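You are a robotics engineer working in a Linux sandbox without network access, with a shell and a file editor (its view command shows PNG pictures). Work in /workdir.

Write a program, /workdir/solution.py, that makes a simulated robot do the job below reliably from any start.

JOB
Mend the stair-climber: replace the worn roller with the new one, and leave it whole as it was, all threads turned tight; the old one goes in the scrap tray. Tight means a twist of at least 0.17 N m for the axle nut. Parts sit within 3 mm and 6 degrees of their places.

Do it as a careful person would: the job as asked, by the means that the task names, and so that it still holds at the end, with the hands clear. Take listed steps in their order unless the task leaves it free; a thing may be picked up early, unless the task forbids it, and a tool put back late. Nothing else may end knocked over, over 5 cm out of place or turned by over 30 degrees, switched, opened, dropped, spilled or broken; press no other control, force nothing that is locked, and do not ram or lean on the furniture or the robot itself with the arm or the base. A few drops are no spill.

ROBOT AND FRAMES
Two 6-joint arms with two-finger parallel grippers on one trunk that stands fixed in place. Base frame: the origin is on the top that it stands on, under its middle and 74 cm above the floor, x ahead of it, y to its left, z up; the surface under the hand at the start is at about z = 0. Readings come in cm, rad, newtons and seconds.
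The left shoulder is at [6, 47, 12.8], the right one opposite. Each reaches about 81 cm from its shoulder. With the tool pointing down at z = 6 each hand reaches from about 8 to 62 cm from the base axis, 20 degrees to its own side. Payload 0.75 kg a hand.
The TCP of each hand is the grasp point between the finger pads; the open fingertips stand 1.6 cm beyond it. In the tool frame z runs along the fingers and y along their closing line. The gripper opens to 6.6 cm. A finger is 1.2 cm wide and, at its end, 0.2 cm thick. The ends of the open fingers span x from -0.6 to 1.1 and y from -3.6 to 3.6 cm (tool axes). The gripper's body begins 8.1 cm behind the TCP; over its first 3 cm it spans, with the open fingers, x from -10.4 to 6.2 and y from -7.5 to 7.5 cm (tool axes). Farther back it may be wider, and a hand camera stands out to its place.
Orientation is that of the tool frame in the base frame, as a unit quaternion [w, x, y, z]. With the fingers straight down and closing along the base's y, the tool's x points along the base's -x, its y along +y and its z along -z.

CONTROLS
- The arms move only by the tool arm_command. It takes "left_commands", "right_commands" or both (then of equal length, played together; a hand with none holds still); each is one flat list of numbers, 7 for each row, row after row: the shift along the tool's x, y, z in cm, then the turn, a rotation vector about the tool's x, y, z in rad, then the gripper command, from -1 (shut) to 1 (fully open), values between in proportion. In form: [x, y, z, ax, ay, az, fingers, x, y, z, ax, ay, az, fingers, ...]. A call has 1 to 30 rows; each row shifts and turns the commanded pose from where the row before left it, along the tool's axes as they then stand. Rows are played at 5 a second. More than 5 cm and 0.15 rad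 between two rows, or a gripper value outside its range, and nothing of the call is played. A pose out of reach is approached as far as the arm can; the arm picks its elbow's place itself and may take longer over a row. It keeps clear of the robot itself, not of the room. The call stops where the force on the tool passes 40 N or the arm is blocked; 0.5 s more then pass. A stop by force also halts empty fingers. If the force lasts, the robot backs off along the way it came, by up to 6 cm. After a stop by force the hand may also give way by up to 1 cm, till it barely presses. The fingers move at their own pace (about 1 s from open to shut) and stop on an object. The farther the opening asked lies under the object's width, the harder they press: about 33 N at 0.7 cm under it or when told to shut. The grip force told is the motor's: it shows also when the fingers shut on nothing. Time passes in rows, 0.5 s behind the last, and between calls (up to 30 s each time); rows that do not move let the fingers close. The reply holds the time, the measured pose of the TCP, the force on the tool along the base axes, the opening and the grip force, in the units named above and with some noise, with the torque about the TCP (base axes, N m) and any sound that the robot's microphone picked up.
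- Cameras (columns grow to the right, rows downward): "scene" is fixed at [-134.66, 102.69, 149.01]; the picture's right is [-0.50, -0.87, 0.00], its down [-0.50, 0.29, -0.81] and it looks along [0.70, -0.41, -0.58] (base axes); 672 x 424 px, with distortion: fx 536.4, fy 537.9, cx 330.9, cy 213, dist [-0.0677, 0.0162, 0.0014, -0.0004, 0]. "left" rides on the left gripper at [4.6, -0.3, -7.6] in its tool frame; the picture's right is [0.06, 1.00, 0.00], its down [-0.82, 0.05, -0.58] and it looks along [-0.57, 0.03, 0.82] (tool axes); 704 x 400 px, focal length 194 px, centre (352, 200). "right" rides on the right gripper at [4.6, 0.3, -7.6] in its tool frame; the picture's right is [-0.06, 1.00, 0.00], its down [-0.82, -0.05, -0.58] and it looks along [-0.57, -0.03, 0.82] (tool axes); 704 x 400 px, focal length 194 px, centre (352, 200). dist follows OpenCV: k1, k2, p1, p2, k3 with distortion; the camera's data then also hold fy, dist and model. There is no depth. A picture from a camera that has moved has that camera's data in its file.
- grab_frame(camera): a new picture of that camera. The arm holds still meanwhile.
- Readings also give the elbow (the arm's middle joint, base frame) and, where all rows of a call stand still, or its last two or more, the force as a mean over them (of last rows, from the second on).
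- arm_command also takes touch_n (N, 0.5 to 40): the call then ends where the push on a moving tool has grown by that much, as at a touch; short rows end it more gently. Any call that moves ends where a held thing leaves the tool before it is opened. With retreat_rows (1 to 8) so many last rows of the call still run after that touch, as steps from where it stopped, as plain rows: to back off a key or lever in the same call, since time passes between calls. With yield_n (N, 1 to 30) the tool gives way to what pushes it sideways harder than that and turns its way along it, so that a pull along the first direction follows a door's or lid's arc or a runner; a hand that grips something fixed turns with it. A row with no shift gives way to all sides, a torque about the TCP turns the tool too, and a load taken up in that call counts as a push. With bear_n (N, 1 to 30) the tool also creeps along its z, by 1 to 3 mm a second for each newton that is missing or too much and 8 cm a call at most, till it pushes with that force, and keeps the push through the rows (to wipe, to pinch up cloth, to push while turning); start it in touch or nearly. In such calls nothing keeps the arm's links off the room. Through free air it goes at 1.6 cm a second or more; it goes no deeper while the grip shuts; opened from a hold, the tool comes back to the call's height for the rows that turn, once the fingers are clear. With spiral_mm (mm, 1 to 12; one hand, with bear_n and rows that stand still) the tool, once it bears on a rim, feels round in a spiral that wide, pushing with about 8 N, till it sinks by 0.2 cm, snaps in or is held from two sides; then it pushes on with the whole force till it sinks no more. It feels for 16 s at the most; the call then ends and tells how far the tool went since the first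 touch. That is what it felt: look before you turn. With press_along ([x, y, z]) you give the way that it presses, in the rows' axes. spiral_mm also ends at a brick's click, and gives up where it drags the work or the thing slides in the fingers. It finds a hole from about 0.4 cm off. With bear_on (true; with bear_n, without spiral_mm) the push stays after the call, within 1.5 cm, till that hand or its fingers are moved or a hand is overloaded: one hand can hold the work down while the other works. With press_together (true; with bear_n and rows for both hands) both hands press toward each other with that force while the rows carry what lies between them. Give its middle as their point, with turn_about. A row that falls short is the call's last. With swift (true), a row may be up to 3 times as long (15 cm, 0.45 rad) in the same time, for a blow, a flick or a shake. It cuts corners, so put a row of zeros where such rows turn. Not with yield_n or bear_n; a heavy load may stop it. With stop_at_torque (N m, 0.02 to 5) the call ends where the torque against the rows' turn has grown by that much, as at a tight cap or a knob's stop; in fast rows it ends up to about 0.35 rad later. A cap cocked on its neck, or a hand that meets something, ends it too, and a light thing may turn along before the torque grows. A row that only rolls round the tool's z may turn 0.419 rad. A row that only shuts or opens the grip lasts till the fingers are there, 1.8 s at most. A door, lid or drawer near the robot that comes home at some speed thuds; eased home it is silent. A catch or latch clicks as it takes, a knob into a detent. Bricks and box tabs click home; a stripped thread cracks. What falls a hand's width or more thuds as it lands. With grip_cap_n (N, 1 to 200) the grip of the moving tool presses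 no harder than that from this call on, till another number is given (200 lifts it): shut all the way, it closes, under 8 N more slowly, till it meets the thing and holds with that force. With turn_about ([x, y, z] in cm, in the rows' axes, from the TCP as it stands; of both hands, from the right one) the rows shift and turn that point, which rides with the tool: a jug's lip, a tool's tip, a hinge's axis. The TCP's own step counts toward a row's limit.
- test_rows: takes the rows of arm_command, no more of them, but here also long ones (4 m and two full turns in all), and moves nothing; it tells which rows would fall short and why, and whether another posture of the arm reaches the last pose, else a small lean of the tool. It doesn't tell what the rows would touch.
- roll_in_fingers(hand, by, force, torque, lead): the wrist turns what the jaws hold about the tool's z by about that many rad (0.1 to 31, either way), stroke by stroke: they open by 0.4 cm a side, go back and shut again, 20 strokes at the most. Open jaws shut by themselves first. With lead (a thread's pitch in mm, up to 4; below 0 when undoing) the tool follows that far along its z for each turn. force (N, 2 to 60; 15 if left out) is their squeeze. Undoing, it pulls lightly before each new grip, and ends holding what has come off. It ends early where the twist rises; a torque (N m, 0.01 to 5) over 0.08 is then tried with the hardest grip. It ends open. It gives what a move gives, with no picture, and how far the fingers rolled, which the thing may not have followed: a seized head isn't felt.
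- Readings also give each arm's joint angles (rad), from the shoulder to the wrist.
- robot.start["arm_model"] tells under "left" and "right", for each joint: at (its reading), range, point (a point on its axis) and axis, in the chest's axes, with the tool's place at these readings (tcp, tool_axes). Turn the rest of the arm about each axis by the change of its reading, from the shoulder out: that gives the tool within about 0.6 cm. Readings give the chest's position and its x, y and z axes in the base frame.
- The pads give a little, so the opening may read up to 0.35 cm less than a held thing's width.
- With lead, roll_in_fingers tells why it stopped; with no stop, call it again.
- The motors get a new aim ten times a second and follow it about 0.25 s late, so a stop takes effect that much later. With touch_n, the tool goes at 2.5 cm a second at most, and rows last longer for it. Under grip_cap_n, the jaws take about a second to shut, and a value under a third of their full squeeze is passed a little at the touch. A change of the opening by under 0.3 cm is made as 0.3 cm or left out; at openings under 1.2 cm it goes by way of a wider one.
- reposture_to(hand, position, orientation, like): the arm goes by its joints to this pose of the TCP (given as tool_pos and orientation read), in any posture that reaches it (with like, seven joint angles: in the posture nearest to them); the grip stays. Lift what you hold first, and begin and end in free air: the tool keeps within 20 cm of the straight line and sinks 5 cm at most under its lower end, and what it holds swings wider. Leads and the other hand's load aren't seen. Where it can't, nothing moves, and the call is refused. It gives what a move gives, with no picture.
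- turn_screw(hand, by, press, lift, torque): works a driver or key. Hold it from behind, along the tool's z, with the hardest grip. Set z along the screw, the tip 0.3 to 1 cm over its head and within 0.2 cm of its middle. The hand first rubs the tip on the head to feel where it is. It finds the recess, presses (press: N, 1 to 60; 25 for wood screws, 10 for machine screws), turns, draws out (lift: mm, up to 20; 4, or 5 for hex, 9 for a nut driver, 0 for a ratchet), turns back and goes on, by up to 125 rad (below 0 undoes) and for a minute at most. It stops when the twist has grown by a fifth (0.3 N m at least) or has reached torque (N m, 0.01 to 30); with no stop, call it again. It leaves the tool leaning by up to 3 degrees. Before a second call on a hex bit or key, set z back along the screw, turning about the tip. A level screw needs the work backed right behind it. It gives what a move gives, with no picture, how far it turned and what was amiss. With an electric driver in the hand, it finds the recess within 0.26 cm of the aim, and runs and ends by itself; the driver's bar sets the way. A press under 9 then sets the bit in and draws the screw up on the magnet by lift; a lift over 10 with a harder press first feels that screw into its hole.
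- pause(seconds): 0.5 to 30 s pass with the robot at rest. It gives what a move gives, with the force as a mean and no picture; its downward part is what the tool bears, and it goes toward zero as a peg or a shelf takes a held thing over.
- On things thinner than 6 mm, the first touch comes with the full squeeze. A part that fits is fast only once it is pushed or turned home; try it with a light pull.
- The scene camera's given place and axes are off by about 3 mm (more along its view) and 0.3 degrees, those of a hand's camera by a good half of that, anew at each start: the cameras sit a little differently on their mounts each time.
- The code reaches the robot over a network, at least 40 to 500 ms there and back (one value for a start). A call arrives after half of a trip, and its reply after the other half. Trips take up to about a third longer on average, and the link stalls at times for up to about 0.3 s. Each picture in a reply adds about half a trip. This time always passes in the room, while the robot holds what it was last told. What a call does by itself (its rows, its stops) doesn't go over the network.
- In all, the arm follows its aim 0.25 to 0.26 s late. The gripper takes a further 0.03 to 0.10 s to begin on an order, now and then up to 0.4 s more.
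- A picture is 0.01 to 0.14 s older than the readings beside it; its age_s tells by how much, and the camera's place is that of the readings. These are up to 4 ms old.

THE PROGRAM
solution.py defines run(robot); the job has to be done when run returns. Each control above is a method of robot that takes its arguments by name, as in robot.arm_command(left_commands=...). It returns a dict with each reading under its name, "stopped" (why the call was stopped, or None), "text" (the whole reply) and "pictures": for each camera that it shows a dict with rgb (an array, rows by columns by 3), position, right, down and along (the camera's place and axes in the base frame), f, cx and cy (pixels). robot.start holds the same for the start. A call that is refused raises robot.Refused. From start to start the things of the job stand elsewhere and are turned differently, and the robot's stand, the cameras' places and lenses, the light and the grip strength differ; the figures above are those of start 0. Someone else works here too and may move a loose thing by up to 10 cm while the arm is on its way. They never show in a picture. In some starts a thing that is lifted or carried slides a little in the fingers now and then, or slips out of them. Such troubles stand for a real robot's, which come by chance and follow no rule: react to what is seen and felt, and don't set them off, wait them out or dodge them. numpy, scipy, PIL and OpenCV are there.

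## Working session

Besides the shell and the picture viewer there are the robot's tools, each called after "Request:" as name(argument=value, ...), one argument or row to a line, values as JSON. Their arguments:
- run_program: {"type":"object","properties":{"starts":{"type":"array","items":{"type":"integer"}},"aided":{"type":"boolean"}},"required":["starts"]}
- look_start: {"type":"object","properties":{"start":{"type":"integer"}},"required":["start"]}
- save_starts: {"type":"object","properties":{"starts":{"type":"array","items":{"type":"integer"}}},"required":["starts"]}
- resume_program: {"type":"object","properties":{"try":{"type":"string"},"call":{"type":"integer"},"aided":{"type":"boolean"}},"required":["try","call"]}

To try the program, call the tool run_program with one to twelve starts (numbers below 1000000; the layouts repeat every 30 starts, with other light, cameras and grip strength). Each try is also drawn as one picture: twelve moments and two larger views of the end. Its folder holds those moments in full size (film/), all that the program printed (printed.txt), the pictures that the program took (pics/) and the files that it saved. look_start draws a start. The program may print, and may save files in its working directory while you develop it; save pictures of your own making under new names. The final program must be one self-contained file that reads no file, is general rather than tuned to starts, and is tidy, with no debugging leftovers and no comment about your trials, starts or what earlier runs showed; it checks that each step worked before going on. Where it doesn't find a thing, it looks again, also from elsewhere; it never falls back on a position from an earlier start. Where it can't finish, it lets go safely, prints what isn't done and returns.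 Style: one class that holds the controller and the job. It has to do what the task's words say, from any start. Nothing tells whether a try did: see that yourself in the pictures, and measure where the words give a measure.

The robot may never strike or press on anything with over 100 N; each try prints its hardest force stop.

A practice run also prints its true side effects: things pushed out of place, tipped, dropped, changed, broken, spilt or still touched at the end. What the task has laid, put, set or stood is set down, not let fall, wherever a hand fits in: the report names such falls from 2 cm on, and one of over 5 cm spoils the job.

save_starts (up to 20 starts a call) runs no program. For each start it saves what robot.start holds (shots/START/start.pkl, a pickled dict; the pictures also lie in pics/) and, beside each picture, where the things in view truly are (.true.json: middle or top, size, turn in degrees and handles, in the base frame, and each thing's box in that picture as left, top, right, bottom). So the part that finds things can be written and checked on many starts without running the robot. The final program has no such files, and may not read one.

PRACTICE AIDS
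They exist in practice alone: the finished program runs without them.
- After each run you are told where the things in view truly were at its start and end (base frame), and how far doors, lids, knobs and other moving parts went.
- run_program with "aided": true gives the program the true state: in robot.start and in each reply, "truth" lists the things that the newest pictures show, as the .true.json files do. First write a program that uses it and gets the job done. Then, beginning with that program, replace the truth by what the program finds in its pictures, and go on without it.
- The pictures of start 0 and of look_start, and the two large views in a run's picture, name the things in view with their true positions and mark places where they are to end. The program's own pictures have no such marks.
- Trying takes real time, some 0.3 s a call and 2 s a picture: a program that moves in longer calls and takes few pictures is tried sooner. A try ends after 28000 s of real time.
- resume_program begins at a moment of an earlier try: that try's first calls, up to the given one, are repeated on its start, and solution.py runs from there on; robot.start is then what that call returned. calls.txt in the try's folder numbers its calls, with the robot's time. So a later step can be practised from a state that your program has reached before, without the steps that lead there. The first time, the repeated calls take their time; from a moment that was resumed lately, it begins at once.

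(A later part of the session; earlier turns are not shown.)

```bash
cd /workdir; cat dev/main.py
```

```text
"""Mend the stair-climber: swap its worn roller for the new one and build it up again."""
from types import SimpleNamespace as Data

import cv2
import numpy as np
from scipy.spatial.transform import Rotation

JOINTS = [0, 1, 3, 4, 5, 6]
SLACK = np.array([4.0, 16.0, 9.5, 5.0, 5.5, 5.5]) * 1e-3
TIP = 1.6
OPEN = 6.6
AXLES = [5.2 * np.array([np.cos(a), np.sin(a)]) for a in np.radians([0, 120, 240])]


def frame(position=(0, 0, 0), turn=(0, 0, 0)):
    pose = np.eye(4)
    pose[:3, :3] = Rotation.from_rotvec(turn).as_matrix()
    pose[:3, 3] = position
    return pose


def frame_of(position, axes):
    return frame(position, Rotation.from_matrix(np.transpose(axes)).as_rotvec())


def turn_of(pose):
    return Rotation.from_matrix(pose[:3, :3]).as_rotvec()


def inv(pose):
    return np.linalg.inv(pose)


def apply(pose, points):
    return np.asarray(points) @ pose[:3, :3].T + pose[:3, 3]


def downward(position, yaw):
    return frame(position, (0, 0, yaw)) @ np.diag([-1.0, 1.0, -1.0, 1.0])


def ramp(x, low, high):
    return np.clip((x - low) / (high - low), 0, 1)


def lathe(profile, centre=(0, 0), sides=40):
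    a = np.arange(sides) * 2 * np.pi / sides
    return np.vstack([np.c_[centre[0] + r * np.cos(a), centre[1] + r * np.sin(a), np.full(sides, z)]
                      for r, z in profile])


def box(x, y, z):
    return np.array([[a, b, c] for a in x for b in y for c in z], float)


def likeness(colour, rgb):
    r, g, b = rgb[..., 0], rgb[..., 1], rgb[..., 2]
    top = rgb.max(-1) + 8
    if colour == "red":
        return ramp((r - g) / top, 0.35, 0.55) * ramp((g - b) / top, 0.16, 0.06)
    if colour == "orange":
        return ramp((r - g) / top, 0.17, 0.32) * ramp((g - b) / top, 0.06, 0.16)
    if colour == "yellow":
        return ramp((np.minimum(r, g) - b) / top, 0.3, 0.5) * ramp((r - g) / top, 0.3, 0.2)
    if colour == "blue":
        return ramp((b - r) / top, -0.1, 0.15)
    if colour == "dark":
        return ramp(top, 150, 70)
    return None


class Mender:
    def __init__(self, robot):
        self.robot = robot
        self.reading = robot.start
        self.arms = {hand: self.make_arm(hand) for hand in ("left", "right")}
        self.site = None
        self.worn = None
        self.mounted = {"cap", "collar", "plate", "spacer", "worn", "nut0", "nut1", "nut2"}

    # ------------------------------------------------------------ kinematics

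    def make_arm(self, hand):
        start = self.robot.start
        model = start["arm_model"][hand]
        chest = frame_of(start["chest position"], start["chest axes"])
        axes = np.array(model["axis"])[JOINTS] @ chest[:3, :3].T
        arm = Data(hand=hand, at=np.array(model["at"])[JOINTS], limits=np.array(model["range"])[JOINTS],
                   points=apply(chest, np.array(model["point"])[JOINTS]),
                   axes=axes / np.linalg.norm(axes, axis=1, keepdims=True),
                   tool=chest @ frame_of(model["tcp"], model["tool_axes"]),
                   errors=np.zeros(8), fix=np.eye(4), sightings=[], opening=OPEN, held=None,
                   way=np.zeros(6), bias=np.zeros(6))
        arm.q = self.read_joints(arm)
        arm.command = arm.q.copy()
        arm.given_mount = inv(self.forward(arm, arm.q)[0]) @ self.camera_of(start["pictures"][hand])
        arm.mount = arm.given_mount
        return arm

    @staticmethod
    def camera_of(picture):
        return frame_of(picture["position"], [picture[k] for k in ("right", "down", "along")])

    @staticmethod
    def forward(arm, q):
        turns = Rotation.from_rotvec(arm.axes * (q - arm.at)[:, None]).as_matrix()
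        pose, points, axes = np.eye(4), [], []
        for turn, point, axis in zip(turns, arm.points, arm.axes):
            points.append(apply(pose, point))
            axes.append(pose[:3, :3] @ axis)
            step = np.eye(4)
            step[:3, :3], step[:3, 3] = turn, point - turn @ point
            pose = pose @ step
        pose = pose @ arm.tool
        return pose, np.vstack([np.cross(axes, pose[:3, 3] - points).T, np.transpose(axes)])

    @staticmethod
    def gap(goal, pose):
        return np.r_[goal[:3, 3] - pose[:3, 3], turn_of(goal @ inv(pose))]

    def modelled(self, arm, q, errors):
        jacobian = self.forward(arm, q)[1]
        q = q + errors[:6]
        q[1:3] -= errors[6:] * jacobian[2, 1:3] / 35
        return self.forward(arm, q)

    def tool_pose(self, arm, q=None):
        return arm.fix @ self.modelled(arm, arm.q if q is None else q, arm.errors)[0]

    def solve(self, arm, goal, q, true=True):
        goal = inv(arm.fix) @ goal if true else goal
        for _ in range(40):
            pose, jacobian = self.modelled(arm, q, arm.errors) if true else self.forward(arm, q)
            step = np.linalg.lstsq(jacobian, self.gap(goal, pose), rcond=None)[0]
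            q = q + step * min(1, 0.3 / max(abs(step).max(), 1e-9))
            if abs(step).max() < 2e-5:
                return q
        return None

    def read_joints(self, arm):
        q = np.array(self.reading[arm.hand + "_joint angles"])[JOINTS]
        pose, jacobian = self.forward(arm, q)
        told = frame(self.reading[arm.hand + "_tool_pos"],
                     Rotation.from_quat(np.roll(self.reading[arm.hand + "_orientation"], -1)).as_rotvec())
        weight = 1 / np.array([0.012] * 3 + [8e-4] * 3)
        rows = np.vstack([np.eye(6) / 8e-4, jacobian * weight[:, None]])
        return q + np.linalg.lstsq(rows, np.r_[np.zeros(6), self.gap(told, pose) * weight], rcond=None)[0]

    # ---------------------------------------------------------------- motion

    def take_reading(self, reply):
        self.reading = reply
        for arm in self.arms.values():
            arm.q = self.read_joints(arm)

    def width(self, arm):
        return self.reading[arm.hand + "_width"]

    def play(self, arm, commands, rest=1, **options):
        grip = 2 * arm.opening / OPEN - 1
        rows, last = [], self.forward(arm, arm.command)[0]
        for command in commands:
            pose = self.forward(arm, command)[0]
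            step = inv(last) @ pose
            count = int(max(np.linalg.norm(step[:3, 3]) / 4.8, np.linalg.norm(turn_of(step)) / 0.145)) + 1
            for k in range(count):
                back = frame(turn=-turn_of(step) * k / count)
                rows.append([*apply(back, step[:3, 3] / count), *turn_of(step) / count, grip])
            last = pose
            arm.command = command
        rows += [[0, 0, 0, 0, 0, 0, grip]] * rest
        for k in range(0, len(rows), 30):
            flat = [float(v) for row in rows[k:k + 30] for v in row]
            self.take_reading(self.robot.arm_command(**{arm.hand + "_commands": flat}, **options))
            if self.reading["stopped"]:
                self.lose_command(arm)
                return False
        return True

    def lose_command(self, arm):
        arm.command = arm.q + arm.bias
        arm.way = np.zeros(6)

    def move(self, arm, *goals, pace=3.0, rest=1, free=True):
        path, q, last = [], arm.q, self.tool_pose(arm)
        for goal in goals:
            gap = self.gap(goal, last)
            length = max(np.linalg.norm(gap[:3]) / pace, np.linalg.norm(gap[3:]) / 0.135)
            shares = list(np.linspace(0, 1, int(length) + 2)[1:])
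            if goal is goals[-1]:
                shares.insert(-1, 1 - shares[0] * 0.2)
            for share in shares:
                pose = frame(turn=gap[3:] * share) @ last
                pose[:3, 3] = last[:3, 3] + gap[:3] * share
                q = self.solve(arm, pose, q)
                if q is None:
                    raise RuntimeError("a pose is out of reach")
                path.append(q)
            last = goal
        commands, lag, turning, moved = [], arm.command - arm.q, arm.q.copy(), np.zeros(6, bool)
        for q in path:
            going = abs(q - turning) > 0.003
            arm.way[going] = np.sign(q - turning)[going]
            turning[going], moved = q[going], moved | going
            lag = np.where(going, arm.bias + arm.way * SLACK, lag)
            commands.append(q + lag)
        done = self.play(arm, commands, rest)
        if done and free:
            seen = arm.command - arm.q - arm.way * SLACK
            arm.bias[moved] += 0.6 * (seen - arm.bias)[moved]
        return done

    def settle(self, arm, goal, point=(0, 0, TIP), across=0.04, height=0.1, lean=0.012):
        for attempt in range(9):
            pose = self.tool_pose(arm)
            miss = np.r_[apply(goal, point) - apply(pose, point), turn_of(goal @ inv(pose))]
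            if np.hypot(*miss[:2]) < across and abs(miss[2]) < height and np.linalg.norm(miss[3:]) < lean:
                return True
            jacobian = self.forward(arm, arm.q)[1]
            jacobian[:3] += np.cross(jacobian[3:].T, pose[:3, :3] @ point).T
            weight = 1 / np.array([across / 2, across / 2, height, lean, lean, lean])
            cost = np.full(6, 10.0)
            for _ in range(3):
                step = np.linalg.lstsq(np.vstack([jacobian * weight[:, None], np.diag(cost)]),
                                       np.r_[miss * weight, np.zeros(6)], rcond=None)[0]
                cost[step * arm.way < 0] = (SLACK * 1.5e4)[step * arm.way < 0]
            way = np.where(abs(step) > 7e-4, np.sign(step), arm.way)
            command = arm.command + 0.85 * step + 0.6 * (way - arm.way) * SLACK
            arm.way = way
            self.play(arm, [command], rest=2)
        return False

    def push(self, arm, force):
        jacobian = self.forward(arm, arm.q)[1]
        return -force * jacobian[2] / 100 / np.array([50, 120, 200, 50, 40, 10])

    def jaws(self, arm, opening, **options):
        arm.opening = opening
        self.play(arm, [], rest=2, **options)

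    # ---------------------------------------------------------------- vision

    def snap(self, arm):
        picture = self.robot.grab_frame(camera=arm.hand)["pictures"][arm.hand]
        arm.q = self.solve(arm, self.camera_of(picture) @ inv(arm.given_mount), arm.q, true=False)
        view = Data(image=picture["rgb"].astype(np.float32), f=picture["f"], q=arm.q, width=self.width(arm),
                    centre=np.array([picture["cx"], picture["cy"]]) - 0.5)
        view.camera = self.tool_pose(arm) @ arm.mount
        view.mask = self.finger_mask(arm, view)
        return view

    @staticmethod
    def project(view, points):
        return points[..., :2] / np.maximum(points[..., 2:], 0.3) * view.f + view.centre

    def finger_mask(self, arm, view):
        mask = np.zeros(view.image.shape[:2], np.uint8)
        pieces = ([(0.75, 0.13, 1.89), (0.75, 0.23, 1.89), (-0.29, 0.13, 1.89), (-1.6, 0.1, -5.7), (1.85, 1.65, -2.9),
                   (1.5, 0.1, -5.7), (1.0, 3.0, -5.7)],
                  [(1.75, 1.5, -2.4), (2.0, 4.5, -2.6), (1.0, 7.0, -4.0), (-1.0, 7.0, -6.0), (-1.6, 0.1, -6.0)])
        for side in (-1, 1):
            for piece in pieces:
                points = (np.array(piece) + (0, view.width / 2, 0)) * (1, side, 1)
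                self.cover(mask, self.project(view, apply(inv(arm.mount), points)), 4)
        return mask

    @staticmethod
    def cover(mask, pixels, rim):
        hull = cv2.convexHull(np.round(np.clip(pixels, -3000, 3000) * 8).astype(np.int32))
        cv2.fillConvexPoly(mask, hull, 1, shift=3)
        cv2.polylines(mask, [hull], True, 1, rim, shift=3)

    def outline(self, view, points):
        pixels = self.project(view, points)
        hull = cv2.convexHull(pixels.astype(np.float32), returnPoints=False)[:, 0]
        hull = np.r_[hull, hull[0]]
        sides = np.diff(pixels[hull], axis=0)
        lengths = np.maximum(np.hypot(*sides.T), 1e-6)
        ends = np.r_[0, np.cumsum(lengths)]
        count = int(np.clip(ends[-1] / 2.5, 8, 400))
        along = (np.arange(count) + 0.5) * ends[-1] / count
        k = np.searchsorted(ends, along) - 1
        share, a, b = (along - ends[k]) / lengths[k], points[hull[k]], points[hull[k + 1]]
        share = share * a[:, 2] / (share * a[:, 2] + (1 - share) * b[:, 2])
        return a + share[:, None] * (b - a), (sides / lengths[:, None])[k][:, ::-1] * (1, -1)

    def visible(self, view, shapes, pose, mask):
        mask, eye, found = mask.copy(), inv(pose)[:3, 3], []
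        rows, columns = mask.shape
        order = sorted(shapes, key=lambda s: (-round(s[0][:, 2].min(), 2), np.hypot(*(s[0].mean(0) - eye)[:2])))
        for cloud, colour, solid in order:
            points = apply(pose, cloud)
            if points[:, 2].min() < 1:
                continue
            if colour:
                samples, normals = self.outline(view, points)
                u, v = np.round(self.project(view, samples)).astype(int).T
                seen = (u > 2) & (u < columns - 3) & (v > 2) & (v < rows - 3)
                seen[seen] = mask[v[seen], u[seen]] == 0
                if seen.any():
                    found.append((colour, samples[seen], normals[seen], cloud))
            if solid:
                self.cover(mask, self.project(view, points), 3)
        return found, mask

    @staticmethod
    def find_edges(view, pixels, normals, colour, reach):
        steps = np.arange(-reach - 2, reach + 2.01, 0.5)
        strip = 0
        for side in (-0.8, 0, 0.8):
            grid = (pixels + side * normals[:, ::-1] * (1, -1))[:, None] + steps[None, :, None] * normals[:, None]
            strip = strip + cv2.remap(view.image, grid.astype(np.float32), None, cv2.INTER_LINEAR,
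                                      borderMode=cv2.BORDER_REPLICATE) / 3
        slope, steps = np.linalg.norm(strip[:, 2:] - strip[:, :-2], axis=-1), steps[1:-1]
        response = np.minimum(slope / (0.25 * strip.mean(-1)[:, 1:-1] + 12), 1.5)
        alike = likeness(colour.lstrip("-"), strip)
        if alike is not None:
            alike = np.pad(-alike if colour[0] == "-" else alike, ((0, 0), (2, 2)), "edge")
            response *= np.clip(alike[:, :-6] - alike[:, 6:], 0, 1)
        response *= np.exp(-0.5 * (steps / (reach + 1)) ** 2)
        response[:, :3] = response[:, -3:] = 0
        each, peak = np.arange(len(pixels)), response.argmax(1)
        strength = response[each, peak]
        window = np.clip(peak[:, None] + np.arange(-2, 3), 0, len(steps) - 1)
        peak = window[each, slope[each[:, None], window].argmax(1)]
        window = np.clip(peak[:, None] + np.arange(-2, 3), 0, len(steps) - 1)
        mass = slope[each[:, None], window]
        mass = np.maximum(mass - 0.4 * mass.max(1, keepdims=True), 0) + 1e-6
        return (mass * steps[window]).sum(1) / mass.sum(1), ramp(strength, 0.1, 0.5)

    def fit(self, view, shapes, prior, spread, mask=None, reaches=(6, 4, 2, 2), pose=None):
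        pose = prior if pose is None else pose
        stiffness = np.diag(1 / np.array(spread, float) ** 2)
        for reach in reaches:
            found = self.visible(view, shapes, pose, view.mask if mask is None else mask)[0]
            if not found:
                return Data(pose=pose, share=0.0, count=0)
            edges = [self.find_edges(view, self.project(view, s), n, colour, reach) for colour, s, n, _ in found]
            offsets, strength = (np.concatenate([e[k] for e in edges]) for k in (0, 1))
            samples, normals = (np.concatenate([f[k] for f in found]) for k in (1, 2))
            hits = self.project(view, samples) + normals * offsets[:, None]
            own = apply(inv(pose), samples)
            for k in range(6):
                points = apply(pose, own)
                miss = ((hits - self.project(view, points)) * normals).sum(1)
                slope = np.c_[normals, -(normals * points[:, :2]).sum(1) / points[:, 2]] * view.f / points[:, 2:]
                slope = slope @ pose[:3, :3]
                jacobian = np.c_[slope, np.cross(own, slope)]
                weight = strength / (1 + (miss / max(0.7, reach * 0.6 ** k)) ** 2) ** 2
                drift = inv(prior) @ pose
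                information = (jacobian.T * weight) @ jacobian
                step = np.linalg.solve(information + stiffness, (jacobian.T * weight) @ miss
                                       - stiffness @ np.r_[drift[:3, 3], turn_of(drift)])
                pose = pose @ frame(step[:3], step[3:])
        good = (abs(miss) < 1.0) & (strength > 0.2)
        return Data(pose=pose, share=good.mean(), count=int(good.sum()), information=information,
                    pixels=self.project(view, points), good=good)

    def calibrate_mount(self, arm, view):
        lines = (((0.75, 0.23, 1.894), (1.531, 1.34, -1.5), 24), ((-0.288, 0.13, 1.894), (0.75, 0.13, 1.894), 7),
                 ((-1.302, 0.13, -4.0), (-0.288, 0.13, 1.894), 40))

        def sample(x):
            mount = frame(x[:3]) @ arm.given_mount @ frame(turn=x[3:])
            pixels, normals = [], []
            for side in (-1, 1):
                for a, b, count in lines:
                    points = (np.linspace(a, b, count + 4)[2:-2] + (0, view.width / 2, 0)) * (1, side, 1)
                    line = self.project(view, apply(inv(mount), points))
                    along = (line[-1] - line[0]) / np.linalg.norm(line[-1] - line[0])
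                    pixels.append(line)
                    normals.append(np.tile(side * along[::-1] * (1, -1), (count, 1)))
            return mount, np.vstack(pixels), np.vstack(normals)

        x, stiffness = np.zeros(6), np.diag(1 / np.array([0.17] * 3 + [0.003] * 3) ** 2)
        for reach in (14, 14, 10, 6, 3, 3, 2):
            _, pixels, normals = sample(x)
            miss, strength = self.find_edges(view, pixels, normals, "dark", reach)
            weight = 2 * strength / (1 + (miss * 3 / reach) ** 2) ** 2
            jacobian = np.array([((sample(x + d * 1e-3)[1] - pixels) * normals).sum(1) / 1e-3 for d in np.eye(6)]).T
            x = x + np.linalg.solve((jacobian.T * weight) @ jacobian + stiffness,
                                    (jacobian.T * weight) @ miss - stiffness @ x)
        arm.mount = sample(x)[0]
        return weight.mean() > 0.6

    # ----------------------------------------------------------------- shapes

    @staticmethod
    def shapes(kind):
        if kind in ("roller", "worn"):
            tyre = lathe([(2.59, 0), (2.78, 0.47), (2.78, 1.53), (2.59, 2.0)])
            if kind == "worn":
                return [(tyre, "any", True)]
            return [(tyre, "orange", True), (lathe([(1.93, 1.9)]), "-orange", False)]
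        if kind == "nut":
            return [(lathe([(1.18, 0.3), (1.18, 1.55), (1.13, 1.6)]), "yellow", True),
                    (lathe([(0.31, 1.6)], sides=20), "-yellow", False)]
        if kind == "cap":
            return [(lathe([(1.4, 0), (1.4, 1.43), (1.03, 1.7), (0.3, 1.8)]), "red", True)]
        if kind == "collar":
            return [(lathe([(1.5, 0), (1.5, 1.0)]), None, True)]
        if kind == "spacer":
            return [(lathe([(1.05, 0), (1.05, 1.0)]), None, True)]
        arms = [(np.vstack([lathe([(1.3, 0), (1.3, 0.5)], axle), lathe([(1.3, 0), (1.3, 0.5)], sides=12)]), "blue", True)
                for axle in AXLES]
        return arms + [(lathe([(2.2, 0.05), (2.2, 0.5)]), None, True), (lathe([(1.8, 0.5), (1.8, 1.5)]), None, True)]

    def seat(self, name):
        axle = AXLES[int(name[-1]) if name[-1].isdigit() else self.worn]
        kind = name.rstrip("012")
        height = {"cap": 9.3, "collar": 8.2, "plate": 6.7, "nut": 7.2, "spacer": 5.7, "roller": 3.7, "worn": 3.7}[kind]
        return frame((0, 0, height) if kind in ("cap", "collar", "plate") else (*axle, height))

    def climber(self):
        shapes = [(box((-5.43, 5.43), (-5.43, 5.43), (0, 0.68)), "blue", True),
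                  (lathe([(0.6, 6.7), (0.6, 10.6)]), None, True)]
        names = list(self.mounted)
        for k, axle in enumerate(AXLES):
            shapes.append((np.vstack([lathe([(1.3, 3.0), (1.3, 3.7)], c, 16) for c in (axle, (0, 0))]), None, True))
            if k != self.worn:
                names += [f"roller{k}", f"spacer{k}"]
        for name in names:
            shapes += [(apply(self.seat(name), cloud), colour, solid)
                       for cloud, colour, solid in self.shapes(name.rstrip("012"))]
        return shapes

    # ------------------------------------------------------------ calibration

    def sight(self, arm, view, reaches=(6, 4, 2, 2), learn=True, pose=None):
        fit = self.fit(view, self.climber(), inv(view.camera) @ self.site if pose is None else pose,
                       [1, 1, 1, 0.1, 0.1, 0.1], reaches=reaches)
        if fit.share < 0.4 or fit.count < 80:
            return False
        view.camera = self.site @ inv(fit.pose)
        if learn:
            arm.sightings.append((view.q, view.camera @ inv(arm.mount)))
            self.learn_errors(arm)
        arm.fix = view.camera @ inv(arm.mount) @ inv(self.modelled(arm, view.q, arm.errors)[0])
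        return True

    def learn_errors(self, arm):
        spread = np.r_[[0.05] * 6, 0.02, 0.02, 3, 3, 0.1]

        def misses(x):
            shift = self.site @ frame((*x[8:10], 0), (0, 0, x[10])) @ inv(self.site)
            gaps = [self.gap(shift @ seen, self.modelled(arm, q, x[:8])[0]) for q, seen in arm.sightings]
            return np.r_[(np.array(gaps) / ([0.08] * 3 + [0.005] * 3)).ravel(), x / spread], shift

        x = np.r_[arm.errors, 0, 0, 0]
        free = 11 if arm.hand == "right" else 8
        for _ in range(2):
            miss = misses(x)[0]
            jacobian = np.array([(misses(x + d * 1e-4)[0] - miss) / 1e-4 for d in np.eye(11)[:free]]).T
            x[:free] -= np.linalg.lstsq(jacobian, miss, rcond=None)[0]
        arm.errors = x[:8]
        return misses(x)[1]
```

```bash
cd /workdir; cat dev/wrap.py dev/e4.py dev/vis.py
```

```text
# ======================= development harness (not part of the final program)
import pickle as _pk, time as _time, os as _os, traceback as _tb
np.set_printoptions(suppress=True, linewidth=200, precision=2)
class _Rec:
    def __init__(s, robot):
        s._r = robot; s.start = robot.start; s.Refused = robot.Refused; s.n = 0; s.log = open('log.txt', 'w'); s.truth = robot.start.get('truth'); s.t0 = _time.time()
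    def say(s, *a): print(f'[{s.n}]', *a, file=s.log, flush=True)
    def __getattr__(s, name):
        def call(**kw):
            r = getattr(s._r, name)(**kw); s.n += 1
            if r.get('truth'): s.truth = r['truth']
            if name not in ('grab_frame',):
                known = ('clock', 'left', 'right', 'chest')
                extra = [l for l in r['text'].split('\n') if not l.startswith(known)]
                if extra or r['stopped'] or name != 'arm_command': s.say('  !', name, {k: v for k, v in kw.items() if 'commands' not in k}, r['stopped'], extra)
            return r
        return call
def say(*a): REC.say(*a)
def truth(name): return [(t['centre'], t['yaw'], t['tilt']) for t in (REC.truth or []) if name in t['name']]
def harness(robot):
    global REC
    REC = _Rec(robot); _os.makedirs('v', exist_ok=True)
    snap0 = Mender.snap
    def snap(self, arm):
        v = snap0(self, arm); v.n = REC.n
        d = dict(vars(v)); d['image'] = None; d['mask'] = None
        cv2.imwrite(f'v/{REC.n:04d}.png', v.image.astype('u1')[..., ::-1])
        _pk.dump(dict(view=d, hand=arm.hand, mount=arm.mount, site=self.site, mounted=set(self.mounted), held=arm.held, worn=self.worn, truth=REC.truth), open(f'v/{REC.n:04d}.pkl', 'wb'))
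        return v
    Mender.snap = snap
    return REC
def save_state(m, tag):
    d = {k: v for k, v in vars(m).items() if k not in ('robot', 'reading')}
    _pk.dump((REC.n, d), open(f'state_{tag}.pkl', 'wb')); say('STATE', tag, 'real', round(_time.time() - REC.t0), 'clock', m.reading['clock'])
def load_state(robot, path):
    m = Mender.__new__(Mender); n, d = _pk.load(open(path, 'rb')); vars(m).update(d); m.robot = robot; m.reading = robot.start; REC.n = n
    return m
def status(m, arm, tag=''):
    p = m.tool_pose(arm); h = arm.hand; r = m.reading; s = inv(m.site) @ p
    say(tag, 'tip', apply(s, (0, 0, TIP)), 'ax', np.degrees(s[:2, 2]), 'lag', np.round((arm.command - arm.q) * 1e3).astype(int), 'F', r[h + '_wrist_force'], 'Tz', r[h + '_torque'][2], 'w', r[h + '_width'], r[h + '_finger_force'])
import sys; sys.path.insert(0,'/workdir/dev')
def run(robot):
    robot=harness(robot); m=Mender(robot); R=m.arms['right']; L=m.arms['left']
    T={t['name']:t for t in robot.start['truth']}; H=np.array(T['hub cap']['centre']); H[2]=0
    m.site=frame(H); m.worn=2; rad=np.radians
    m.move(L,downward((22,36,26),rad(-30)))
    m.move(R,downward((19,-22,27),rad(55)))
    v=m.snap(R); say(m.calibrate_mount(R,v),R.mount[:3,3]-R.given_mount[:3,3])
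    import vis,geo
    for k,(d,y) in enumerate([((0,0,19),74),((0,0,15),20),((0,0,15),130),((0,-6,15),74)]):
        m.move(R,downward(H+d,rad(y)),rest=3); v=m.snap(R); P=inv(v.camera)@m.site
        if k==0: P=vis.coarse(v.image,geo.model(geo.G),P,v.mask)
        say(m.sight(R,v,(10,7,4,2,2),pose=P),np.degrees(R.errors),R.fix[:3,3]); R.fix=np.eye(4)
    save_state(m,'cal')
    def grab(name,z,yaw,opening):
        c=(m.site@m.seat(name))[:3,3]; g=downward(c+(0,0,z+TIP),rad(yaw)); m.jaws(R,opening)
        top=downward((c[0],c[1],14.5),rad(yaw))
        m.move(R,top,frame((0,0,2.2))@g,rest=2); v=m.snap(R); say(m.sight(R,v)); status(m,R,name+' hover')
        m.move(R,g,pace=0.8,rest=2); status(m,R,'down')
        for i in range(2):
            v=m.snap(R); say(m.sight(R,v,learn=False)); status(m,R,'seen'); say(m.settle(R,g)); status(m,R,'settled')
        m.jaws(R,0); status(m,R,'shut'); v=m.snap(R); m.sight(R,v,learn=False); status(m,R,'shut seen'); m.mounted.discard(name)
        return g
    def park(name,xy,z,opening):
        R.fix=np.eye(4); p=m.tool_pose(R); up=p.copy(); up[2,3]=15.5; m.move(R,up); m.snap(R); say(truth(name[:3]))
        g=downward((*xy,z+TIP),rad(60)); m.move(R,downward((*xy,14.5),rad(60)),frame((0,0,1.0))@g,rest=2); m.snap(R); status(m,R,'over table')
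        m.move(R,frame((0,0,-0.2))@g,pace=0.4,free=False); status(m,R,'on table'); m.jaws(R,opening); m.snap(R)
        m.move(R,frame((0,0,3))@g); m.snap(R); say(truth(name[:3])); m.move(R,downward((*xy,14.5),rad(60)))
    g=grab('cap',0.3,74,4.5)
    c0=R.command.copy()
    for f in range(4,50,4):
        m.play(R,[c0-m.push(R,f)],rest=1); status(m,R,f'pull {f}')
        if m.tool_pose(R)[2,3]>g[2,3]+0.8: break
    park('cap',(H[0]+12,-24),0.3,4.5)
    grab('collar',0.2,74,4.5); park('collar',(H[0]+12,-30),0.2,4.5)
    save_state(m,'collar')
    g=grab('nut2',0.45,60,4.0)
    for i in range(3):
        m.take_reading(robot.roll_in_fingers(hand='right',by=-12,force=25,lead=-1.5)); m.lose_command(R); status(m,R,'rolled'); m.snap(R); say(truth('nut'))
        if m.reading['right_finger_force']>3: break
    m.snap(R)
import numpy as np, cv2
from scipy.spatial.transform import Rotation as Rot
from scipy.ndimage import map_coordinates
F,CX,CY=193.6,351.5,199.5
def T_(R,t):
    T=np.eye(4);T[:3,:3]=R;T[:3,3]=t;return T
def camT(p): return T_(Rot.from_matrix(np.array([p['right'],p['down'],p['along']]).T).as_matrix(),p['position'])
def ap(T,P): return P@T[:3,:3].T+T[:3,3]
def proj(P): return P[...,:2]/np.maximum(P[...,2:],0.3)*F+[CX,CY]
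def expT(x): return T_(Rot.from_rotvec(x[3:]).as_matrix(),x[:3])
AX=[np.array([5.2*np.cos(a),5.2*np.sin(a)]) for a in np.radians([0,120,240])]
def ring(c,r,z,n=48):
    a=np.arange(n)*2*np.pi/n
    return np.c_[c[0]+r*np.cos(a),c[1]+r*np.sin(a),np.full(n,z)]
def rev(c,prof,n=48): return np.vstack([ring(c,r,z,n) for r,z in prof])
def prism(xy,z0,z1): return np.vstack([np.c_[xy,np.full(len(xy),z)] for z in(z0,z1)])
def samples(img,uv,nrm,L):
    s=np.arange(-L-1,L+1.01,0.5); tan=nrm[:,::-1]*[1,-1]
    out=0
    for k in(-0.8,0,0.8):
        g=(uv+k*tan)[:,None]+s[None,:,None]*nrm[:,None]
        out=out+cv2.remap(img,g[...,0].astype('f4'),g[...,1].astype('f4'),cv2.INTER_LINEAR,borderMode=cv2.BORDER_REPLICATE)
    return s,out/3
def draw(rgb,items,box=None,sc=4):
    x0,y0,x1,y1=box or (0,0,704,400)
    im=cv2.resize(rgb[y0:y1,x0:x1],None,fx=sc,fy=sc,interpolation=cv2.INTER_CUBIC)
    for uv,col in items:
        for u,v in uv: cv2.circle(im,(int(round((u-x0+0.5)*sc-0.5)),int(round((v-y0+0.5)*sc-0.5))),1,col,-1)
    return im
def ramp(x,a,b): return np.clip((x-a)/(b-a),0,1)
def member(cls,c):
    r,g,b=c[...,0],c[...,1],c[...,2]; m=c.max(-1)+8
    if cls=='red': return ramp((r-g)/m,0.35,0.55)*ramp((g-b)/m,0.16,0.06)
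    if cls=='orange': return ramp((r-g)/m,0.17,0.32)*ramp((g-b)/m,0.06,0.16)
    if cls=='yellow': return ramp((np.minimum(r,g)-b)/m,0.3,0.5)*ramp((r-g)/m,0.3,0.2)
    if cls=='blue': return ramp((b-r)/m,-0.1,0.15)
    if cls=='grey': return ramp((r-b)/m,0.35,0.2)*ramp((r-b)/m,-0.15,-0.05)
    if cls=='dark': return ramp(m,150,70)
    return None
def hull_samples(P,step=2.5):
    """P camera-frame convex cloud -> 3D silhouette samples, outward normals, polygon"""
    uv=proj(P); idx=cv2.convexHull(uv.astype('f4'),returnPoints=False)[:,0]
    idx=np.r_[idx,idx[0]]; poly=uv[idx]; d=np.diff(poly,axis=0); ln=np.maximum(np.hypot(*d.T),1e-6); cum=np.r_[0,np.cumsum(ln)]
    n=int(np.clip(cum[-1]/step,8,400)); s=(np.arange(n)+0.5)*cum[-1]/n; k=np.searchsorted(cum,s)-1; f=(s-cum[k])/ln[k]
    A,B=P[idx[k]],P[idx[k+1]]; f=f*A[:,2]/(f*A[:,2]+(1-f)*B[:,2])
    return A+f[:,None]*(B-A), (d/ln[:,None])[k][:,::-1]*[1,-1], poly
def find_edges(img,uv,nrm,cls,L):
    s,c=samples(img,uv,nrm,L+1)
    g=np.linalg.norm(c[:,2:]-c[:,:-2],axis=-1); s=s[1:-1]
    lum=c.mean(-1)[:,1:-1]; resp=np.minimum(g/(0.25*lum+12),1.5)
    neg=cls.startswith('!'); m=member(cls.lstrip('!'),c)
    if m is not None:
        m=np.pad(m,((0,0),(2,2)),'edge'); dm=m[:,:-6]-m[:,6:]
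        resp=resp*np.clip(-dm if neg else dm,0,1)
    resp=resp*np.exp(-0.5*(s/L)**2); resp[:,:3]=0; resp[:,-3:]=0
    k=resp.argmax(1); i=np.arange(len(k)); w=resp[i,k]
    win=np.clip(k[:,None]+np.arange(-2,3),0,len(s)-1); k=win[i,g[i[:,None],win].argmax(1)]
    win=np.clip(k[:,None]+np.arange(-2,3),0,len(s)-1); gw=g[i[:,None],win]; gw=np.maximum(gw-0.4*gw.max(1,keepdims=True),0)+1e-6
    return (gw*s[win]).sum(1)/gw.sum(1), np.minimum(w,0.6)/0.6*(w>0.12)
def visible(prims,T,mask):
    """prims: (name,cloud,cls,solid) sorted near to far"""
    mask=mask.copy(); out=[]
    for name,cloud,cls,solid in prims:
        P=ap(T,cloud)
        if P[:,2].min()<1: continue
        S,n,poly=hull_samples(P); uv=proj(S); u,v=np.round(uv).astype(int).T
        ok=(u>2)&(u<701)&(v>2)&(v<397); ok[ok]=mask[v[ok],u[ok]]==0
        if cls and ok.any(): out.append((name,cls,S[ok],n[ok]))
        if solid:
            pl=np.round(np.clip(poly,-3000,3000)*8).astype('i4'); cv2.fillConvexPoly(mask,pl,1,shift=3); cv2.polylines(mask,[pl],True,1,3,shift=3)
    return out
def order(prims,T):
    eye=np.linalg.inv(T)[:3,3]
    return sorted(prims,key=lambda p:(-round(p[1][:,2].min(),1),np.hypot(*(p[1].mean(0)-eye)[:2])))
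def fit(img,prims,T,mask,Ls=(7,5,3,2,2),prior=None):
    prims=order(prims,T); T0=T
    for L in Ls:
        S=[];N=[];D=[];W=[];nm=[]
        for name,cls,s,n in visible(prims,T,mask):
            d,w=find_edges(img,proj(s),n,cls,L); S.append(s);N.append(n);D.append(d);W.append(w);nm+=[name]*len(s)
        S,N,D,W=map(np.concatenate,(S,N,D,W)); hit=proj(S)+N*D[:,None]; B=ap(np.linalg.inv(T),S)
        for it in range(6):
            S=ap(T,B); r=((hit-proj(S))*N).sum(1)
            g=np.c_[N*F/S[:,2:],-(N*S[:,:2]).sum(1)*F/S[:,2]**2]; J=np.c_[g,np.cross(S,g)]
            c=max(0.6,L*0.6**it); w=W/(1+(r/c)**2)**2
            Hs=(J.T*w)@J+np.diag([1,1,1,100,100,100.])*1
            T=expT(np.linalg.solve(Hs,(J.T*w)@r))@T
    return T,dict(hit=hit,w=w,r=r,nm=np.array(nm),uv=proj(S),H=Hs)
def coarse(img,prims,T,mask,R=45):
    """image shift that best lays the coloured parts over their colours"""
    lab=np.zeros((400,704),'u1'); classes=['red','orange','yellow','blue']
    for name,cloud,cls,solid in order(prims,T)[::-1]:
        if solid:
            poly=cv2.convexHull(np.clip(proj(ap(T,cloud)),-3000,3000).astype('i4')); cv2.fillConvexPoly(lab,poly,classes.index(cls)+1 if cls in classes else 9)
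    sc=0
    for k,c in enumerate(classes):
        t=(lab==k+1).astype('f4')
        if t.sum()<20: continue
        m=(member(c,img)*(mask==0)).astype('f4')
        sc=sc+cv2.matchTemplate(np.pad(m,R),t,cv2.TM_CCORR)/np.sqrt(t.sum())
    v,u=np.unravel_index(sc.argmax(),sc.shape); c=ap(T,np.array([0,0,6.]))
    T=T.copy(); T[:2,3]+=np.array([u-R,v-R])*c[2]/F
    return T
def fingers_dark(img):
    m=((img.max(-1)<85)&(img[...,2]<img[...,0]+12)).astype('u1'); m=cv2.morphologyEx(m,cv2.MORPH_OPEN,np.ones((5,5),'u1'))
    n,l=cv2.connectedComponents(m); keep=set(l[395,[5,30,60,640,670,700]])-{0}
    return cv2.dilate(np.isin(l,list(keep)).astype('u1'),np.ones((5,5),'u1'))
```

```bash
cd /workdir; cat runs/007_start0/log.txt | cut -c1-260; cat runs/007_start0/calls.txt | tail -30 | cut -c1-200; cat dev/mont.py
```

```text
[3] True [ 0.18  0.01 -0.18]
[5] True [-0.11  0.19 -0.16  0.1  -1.6   0.41  0.03 -0.02] [-0.23  0.43 -0.  ]
[7] True [-0.04  0.28 -0.03 -0.03 -1.6   0.78 -0.04 -0.16] [-0.25  0.31 -0.06]
[9] True [-0.09  0.4  -0.22  0.07 -1.62  0.51 -0.02 -0.14] [-0.35  0.44  0.06]
[11] True [ 0.17  0.52 -0.04  0.05 -1.7   2.19 -0.29 -0.05] [-0.3   0.02 -0.03]
[11] STATE cal real 13 clock 19.6
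[14] True
[14] cap hover tip [-0.41 -0.22 11.62] ax [-0.12 -0.45] lag [ 0  5  5 11 -9 -6] F [0.0, -0.8, 4.2] Tz -0.02 w 4.5 0.0
[15] down tip [ 0.14 -0.09  9.49] ax [ 0.09 -0.2 ] lag [ -4   3   6  14  -7 -11] F [-0.7, 0.5, 4.2] Tz -0.03 w 4.5 0.0
[16] True
[16] seen tip [ 0.06 -0.12  9.43] ax [ 0.01 -0.27] lag [ -5   4   4  13  -8 -12] F [-0.7, 0.5, 4.2] Tz -0.03 w 4.5 0.0
[21] True
[21] settled tip [0.01 0.03 9.67] ax [0.08 0.08] lag [  2 -26  -9   6   3  -6] F [0.7, 0.1, -5.5] Tz -0.03 w 4.5 0.1
[22] True
[22] seen tip [-0.04 -0.02  9.66] ax [-0.   -0.07] lag [  2 -24 -11   4   3  -6] F [0.7, 0.1, -5.5] Tz -0.03 w 4.5 0.1
[31] False
[31] settled tip [-0.08 -0.13  9.48] ax [ 0.07 -0.23] lag [ -3 -22   1  17   6  -7] F [3.5, 9.5, -0.2] Tz -0.02 w 4.5 0.0
[32] shut tip [-0.01 -0.19  9.48] ax [ 0.11 -0.25] lag [ -1 -21   0  18   6  -7] F [4.6, 9.9, -0.5] Tz 0.01 w 2.64 32.7
[33] shut seen tip [-0.08 -0.28  9.46] ax [-0.01 -0.31] lag [ -1 -20  -3  17   5  -7] F [4.6, 9.9, -0.5] Tz 0.01 w 2.64 32.7
[34] pull 4 tip [-0.02 -0.2   9.49] ax [ 0.07 -0.2 ] lag [ -1 -34  -5  18   6  -6] F [4.1, 8.4, -7.5] Tz 0.05 w 2.64 32.9
[35]   ! arm_command {} None ['heard: pop']
[35] pull 8 tip [-0.03 -0.13 10.19] ax [0.32 0.69] lag [ -1 -30  -9  17   4  -6] F [0.8, 0.5, -6.5] Tz 0.04 w 2.64 32.8
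[36] pull 12 tip [-0.09  0.01 10.89] ax [0.49 1.76] lag [ -3 -26 -12  15   4  -6] F [1.5, 1.0, -6.5] Tz 0.08 w 2.64 32.9
[38] [([16.3, -9.8, 14.7], -90.0, 2)]
[40] over table tip [ 11.97 -13.86   1.47] ax [-0.1  0.5] lag [-4  9  9  4 -9 -5] F [0.4, -0.1, 4.9] Tz -0.02 w 2.64 33.0
[41] on table tip [ 12.13 -14.01   0.24] ax [0.32 0.27] lag [-2 12  9  2 -6  0] F [0.4, 0.5, 5.8] Tz -0.03 w 2.64 33.0
[45] [([28.4, -23.9, 0.9], -105.0, 0)]
[49] True
[49] collar hover tip [-0.39 -0.22 10.24] ax [-0.12 -0.53] lag [ 0  7  1 10 -1 -4] F [1.2, -0.5, 5.0] Tz 0.04 w 4.44 0.0
[50] down tip [ 0.15 -0.1   8.24] ax [ 0.09 -0.38] lag [ -5   2   8  13  -5 -13] F [-0.3, 0.4, 4.3] Tz -0.04 w 4.44 0.0
[51] True
[51] seen tip [ 0.09 -0.17  8.19] ax [ 0.06 -0.45] lag [ -5   3   4  12  -6 -14] F [-0.3, 0.4, 4.3] Tz -0.04 w 4.44 0.0
[60] False
[60] settled tip [0.09 0.01 8.39] ax [0.31 0.15] lag [  1 -27   6  11  -4  -5] F [3.3, 10.9, 0.2] Tz -0.01 w 4.44 0.0
[61] True
[61] seen tip [ 0.03 -0.09  8.37] ax [0.14 0.07] lag [  1 -26   3   9  -5  -4] F [3.3, 10.9, 0.2] Tz -0.01 w 4.44 0.0
[70] False
[70] settled tip [-0.02  0.06  8.52] ax [-0.05  0.15] lag [ 3  2 -3 14 -1  1] F [-1.9, -8.3, -1.3] Tz -0.04 w 4.44 0.0
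[71] shut tip [-0.01  0.08  8.53] ax [0.13 0.13] lag [ 1  2 -3 17 -1 -4] F [-1.5, -6.6, -0.2] Tz 0.03 w 2.79 33.1
[72] shut seen tip [-0.07 -0.    8.53] ax [0.03 0.09] lag [ 2  3 -5 15 -2 -3] F [-1.5, -6.6, -0.2] Tz 0.03 w 2.79 33.1
[74] [([16.2, -10.0, 14.2], -91.0, 0)]
[76] over table tip [ 12.23 -20.13   1.3 ] ax [0.48 0.19] lag [ 0  7 10  2 -3 -2] F [0.3, 2.2, 4.3] Tz -0.07 w 2.79 32.7
[77] on table tip [ 11.98 -19.94   0.32] ax [0.49 0.33] lag [ 2 18  8 13 -4  2] F [1.9, -1.7, 11.0] Tz 0.12 w 2.79 33.7
[81] [([28.0, -29.9, 0.5], -105.0, 0)]
[82] STATE collar real 78 clock 106.4
[85] True
[85] nut2 hover tip [-3.1  -4.73  9.5 ] ax [ 0.46 -0.37] lag [-3 13  2 16 -3 -5] F [0.6, 0.4, 4.5] Tz 0.01 w 3.99 0.0
[86] down tip [-2.45 -4.63  7.49] ax [-0.16 -0.55] lag [ -3   5  10  16 -11 -11] F [0.0, 0.0, 4.0] Tz -0.01 w 3.99 0.2
[87] True
[87] seen tip [-2.52 -4.67  7.48] ax [-0.3  -0.56] lag [ -2   6   8  13 -11 -10] F [0.0, 0.0, 4.0] Tz -0.01 w 3.99 0.2
[96] False
[96] settled tip [-2.7  -4.52  7.76] ax [-0.03 -0.02] lag [ -9  -2  -4  19   0 -13] F [-1.7, -4.0, -2.7] Tz 0.03 w 3.99 0.0
[97] True
[97] seen tip [-2.75 -4.58  7.74] ax [-0.14 -0.08] lag [-10  -1  -6  18   0 -13] F [-1.7, -4.0, -2.7] Tz 0.03 w 3.99 0.0
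[106] False
[106] settled tip [-2.54 -4.47  7.62] ax [0.19 0.12] lag [ -4 -19   6  15  -1 -10] F [1.6, 7.1, 1.9] Tz 0.02 w 3.99 0.1
[107] shut tip [-2.53 -4.43  7.61] ax [0.17 0.22] lag [ -4 -19   6  14   1  -9] F [1.4, 6.3, 2.0] Tz -0.01 w 2.37 33.2
[108] shut seen tip [-2.6  -4.5   7.59] ax [ 0.15 -0.08] lag [ -3 -18   4  12   0  -9] F [1.4, 6.3, 2.0] Tz -0.01 w 2.37 33.2
[109]   ! roll_in_fingers {'hand': 'right', 'by': -12, 'force': 25, 'lead': -1.5} None ['fingers rolled: -9.093', 'strokes: 5']
[109] rolled tip [-2.76 -4.79  8.1 ] ax [0.38 0.1 ] lag [-1 -8  0 11 -3 -6] F [0.8, -0.4, 0.2] Tz -0.01 w 6.54 0.2
[110] [([21.7, -9.9, 8.0], -89.0, 0), ([13.8, -5.5, 8.0], -89.0, 0), ([13.9, -14.5, 8.2], 72.0, 0)]
[111]   ! roll_in_fingers {'hand': 'right', 'by': -12, 'force': 25, 'lead': -1.5} None ['fingers rolled: -6.981', 'strokes: 6']
[111] rolled tip [-2.4  -4.46  8.44] ax [ 0.73 -0.71] lag [-1 -8  0 11 -3 -6] F [-0.3, -0.4, 0.4] Tz -0.03 w 3.81 0.1
[112] [([21.6, -9.9, 8.0], -88.0, 0), ([13.7, -5.6, 8.0], -88.0, 0), ([14.0, -14.6, 8.3], 106.0, 0)]
[113]   ! roll_in_fingers {'hand': 'right', 'by': -12, 'force': 25, 'lead': -1.5} None ['fingers rolled: -9.425', 'strokes: 4']
[113] rolled tip [-2.57 -4.49  8.64] ax [ 0.53 -0.79] lag [-1 -8  0 11 -3 -6] F [0.0, 0.0, 0.1] Tz 0.02 w 6.6 0.2
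[114] [([21.6, -10.0, 8.0], -89.0, 0), ([13.8, -5.6, 8.0], -89.0, 0), ([13.9, -14.6, 8.4], -78.0, 0)]
86 113.2 s arm_command
87 113.3 s grab_frame
88 114.7 s arm_command
89 116.0 s arm_command
90 117.3 s arm_command
91 118.6 s arm_command
92 119.9 s arm_command
93 121.1 s arm_command
94 122.4 s arm_command
95 123.7 s arm_command
96 125.0 s arm_command
97 125.1 s grab_frame
98 126.5 s arm_command
99 127.8 s arm_command
100 129.1 s arm_command
101 130.4 s arm_command
102 131.7 s arm_command
103 132.9 s arm_command
104 134.2 s arm_command
105 135.5 s arm_command
106 136.8 s arm_command
107 138.3 s arm_command
108 138.4 s grab_frame
109 204.8 s roll_in_fingers
110 204.9 s grab_frame
111 276.8 s roll_in_fingers
112 276.9 s grab_frame
113 341.4 s roll_in_fingers
114 341.5 s grab_frame
115 341.8 s grab_frame
import sys
from PIL import Image
# usage: mont.py out cols scale files...
out,cols,sc=sys.argv[1],int(sys.argv[2]),float(sys.argv[3]); fs=sys.argv[4:]
W,H=int(704*sc),int(424*sc)
im=Image.new('RGB',(W*cols,H*((len(fs)+cols-1)//cols)))
for k,f in enumerate(fs):
    a=Image.open(f).convert('RGB'); a=a.resize((int(a.width*sc),int(a.height*sc)),Image.LANCZOS)
    im.paste(a,(W*(k%cols),H*(k//cols)))
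im.save(out)
```

View /workdir/start0/pics/000_scene.png

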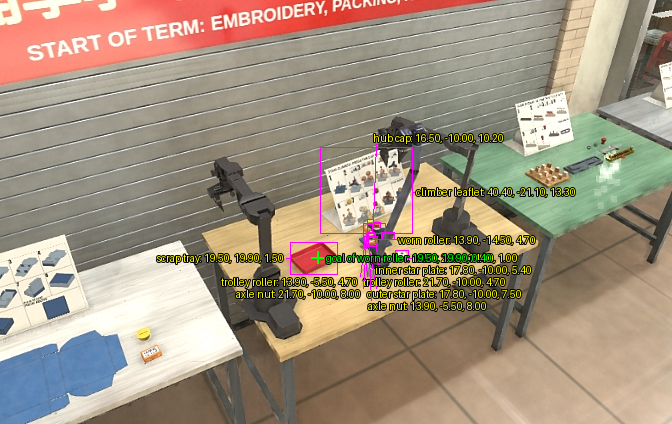

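```bash
cd /workdir; ls runs/007_start0/v/*.png | tr '\n' ' '; python3 dev/mont.py m.png 2 1.0 runs/007_start0/v/{0003,0014,0040,0049,0085,0108,0110,0114}.png 2>&1 | tail -1; ls runs/007_start0/v | head -3
```

```text
runs/007_start0/v/0003.png runs/007_start0/v/0005.png runs/007_start0/v/0007.png runs/007_start0/v/0009.png runs/007_start0/v/0011.png runs/007_start0/v/0014.png runs/007_start0/v/0016.png runs/007_start0/v/0022.png runs/007_start0/v/0033.png runs/007_start0/v/0038.png runs/007_start0/v/0040.png runs/007_start0/v/0043.png runs/007_start0/v/0045.png runs/007_start0/v/0049.png runs/007_start0/v/0051.png runs/007_start0/v/0061.png runs/007_start0/v/0072.png runs/007_start0/v/0074.png runs/007_start0/v/0076.png runs/007_start0/v/0079.png runs/007_start0/v/0081.png runs/007_start0/v/0085.png runs/007_start0/v/0087.png runs/007_start0/v/0097.png runs/007_start0/v/0108.png runs/007_start0/v/0110.png runs/007_start0/v/0112.png runs/007_start0/v/0114.png runs/007_start0/v/0115.png 0003.pkl
0003.png
0005.pkl
```

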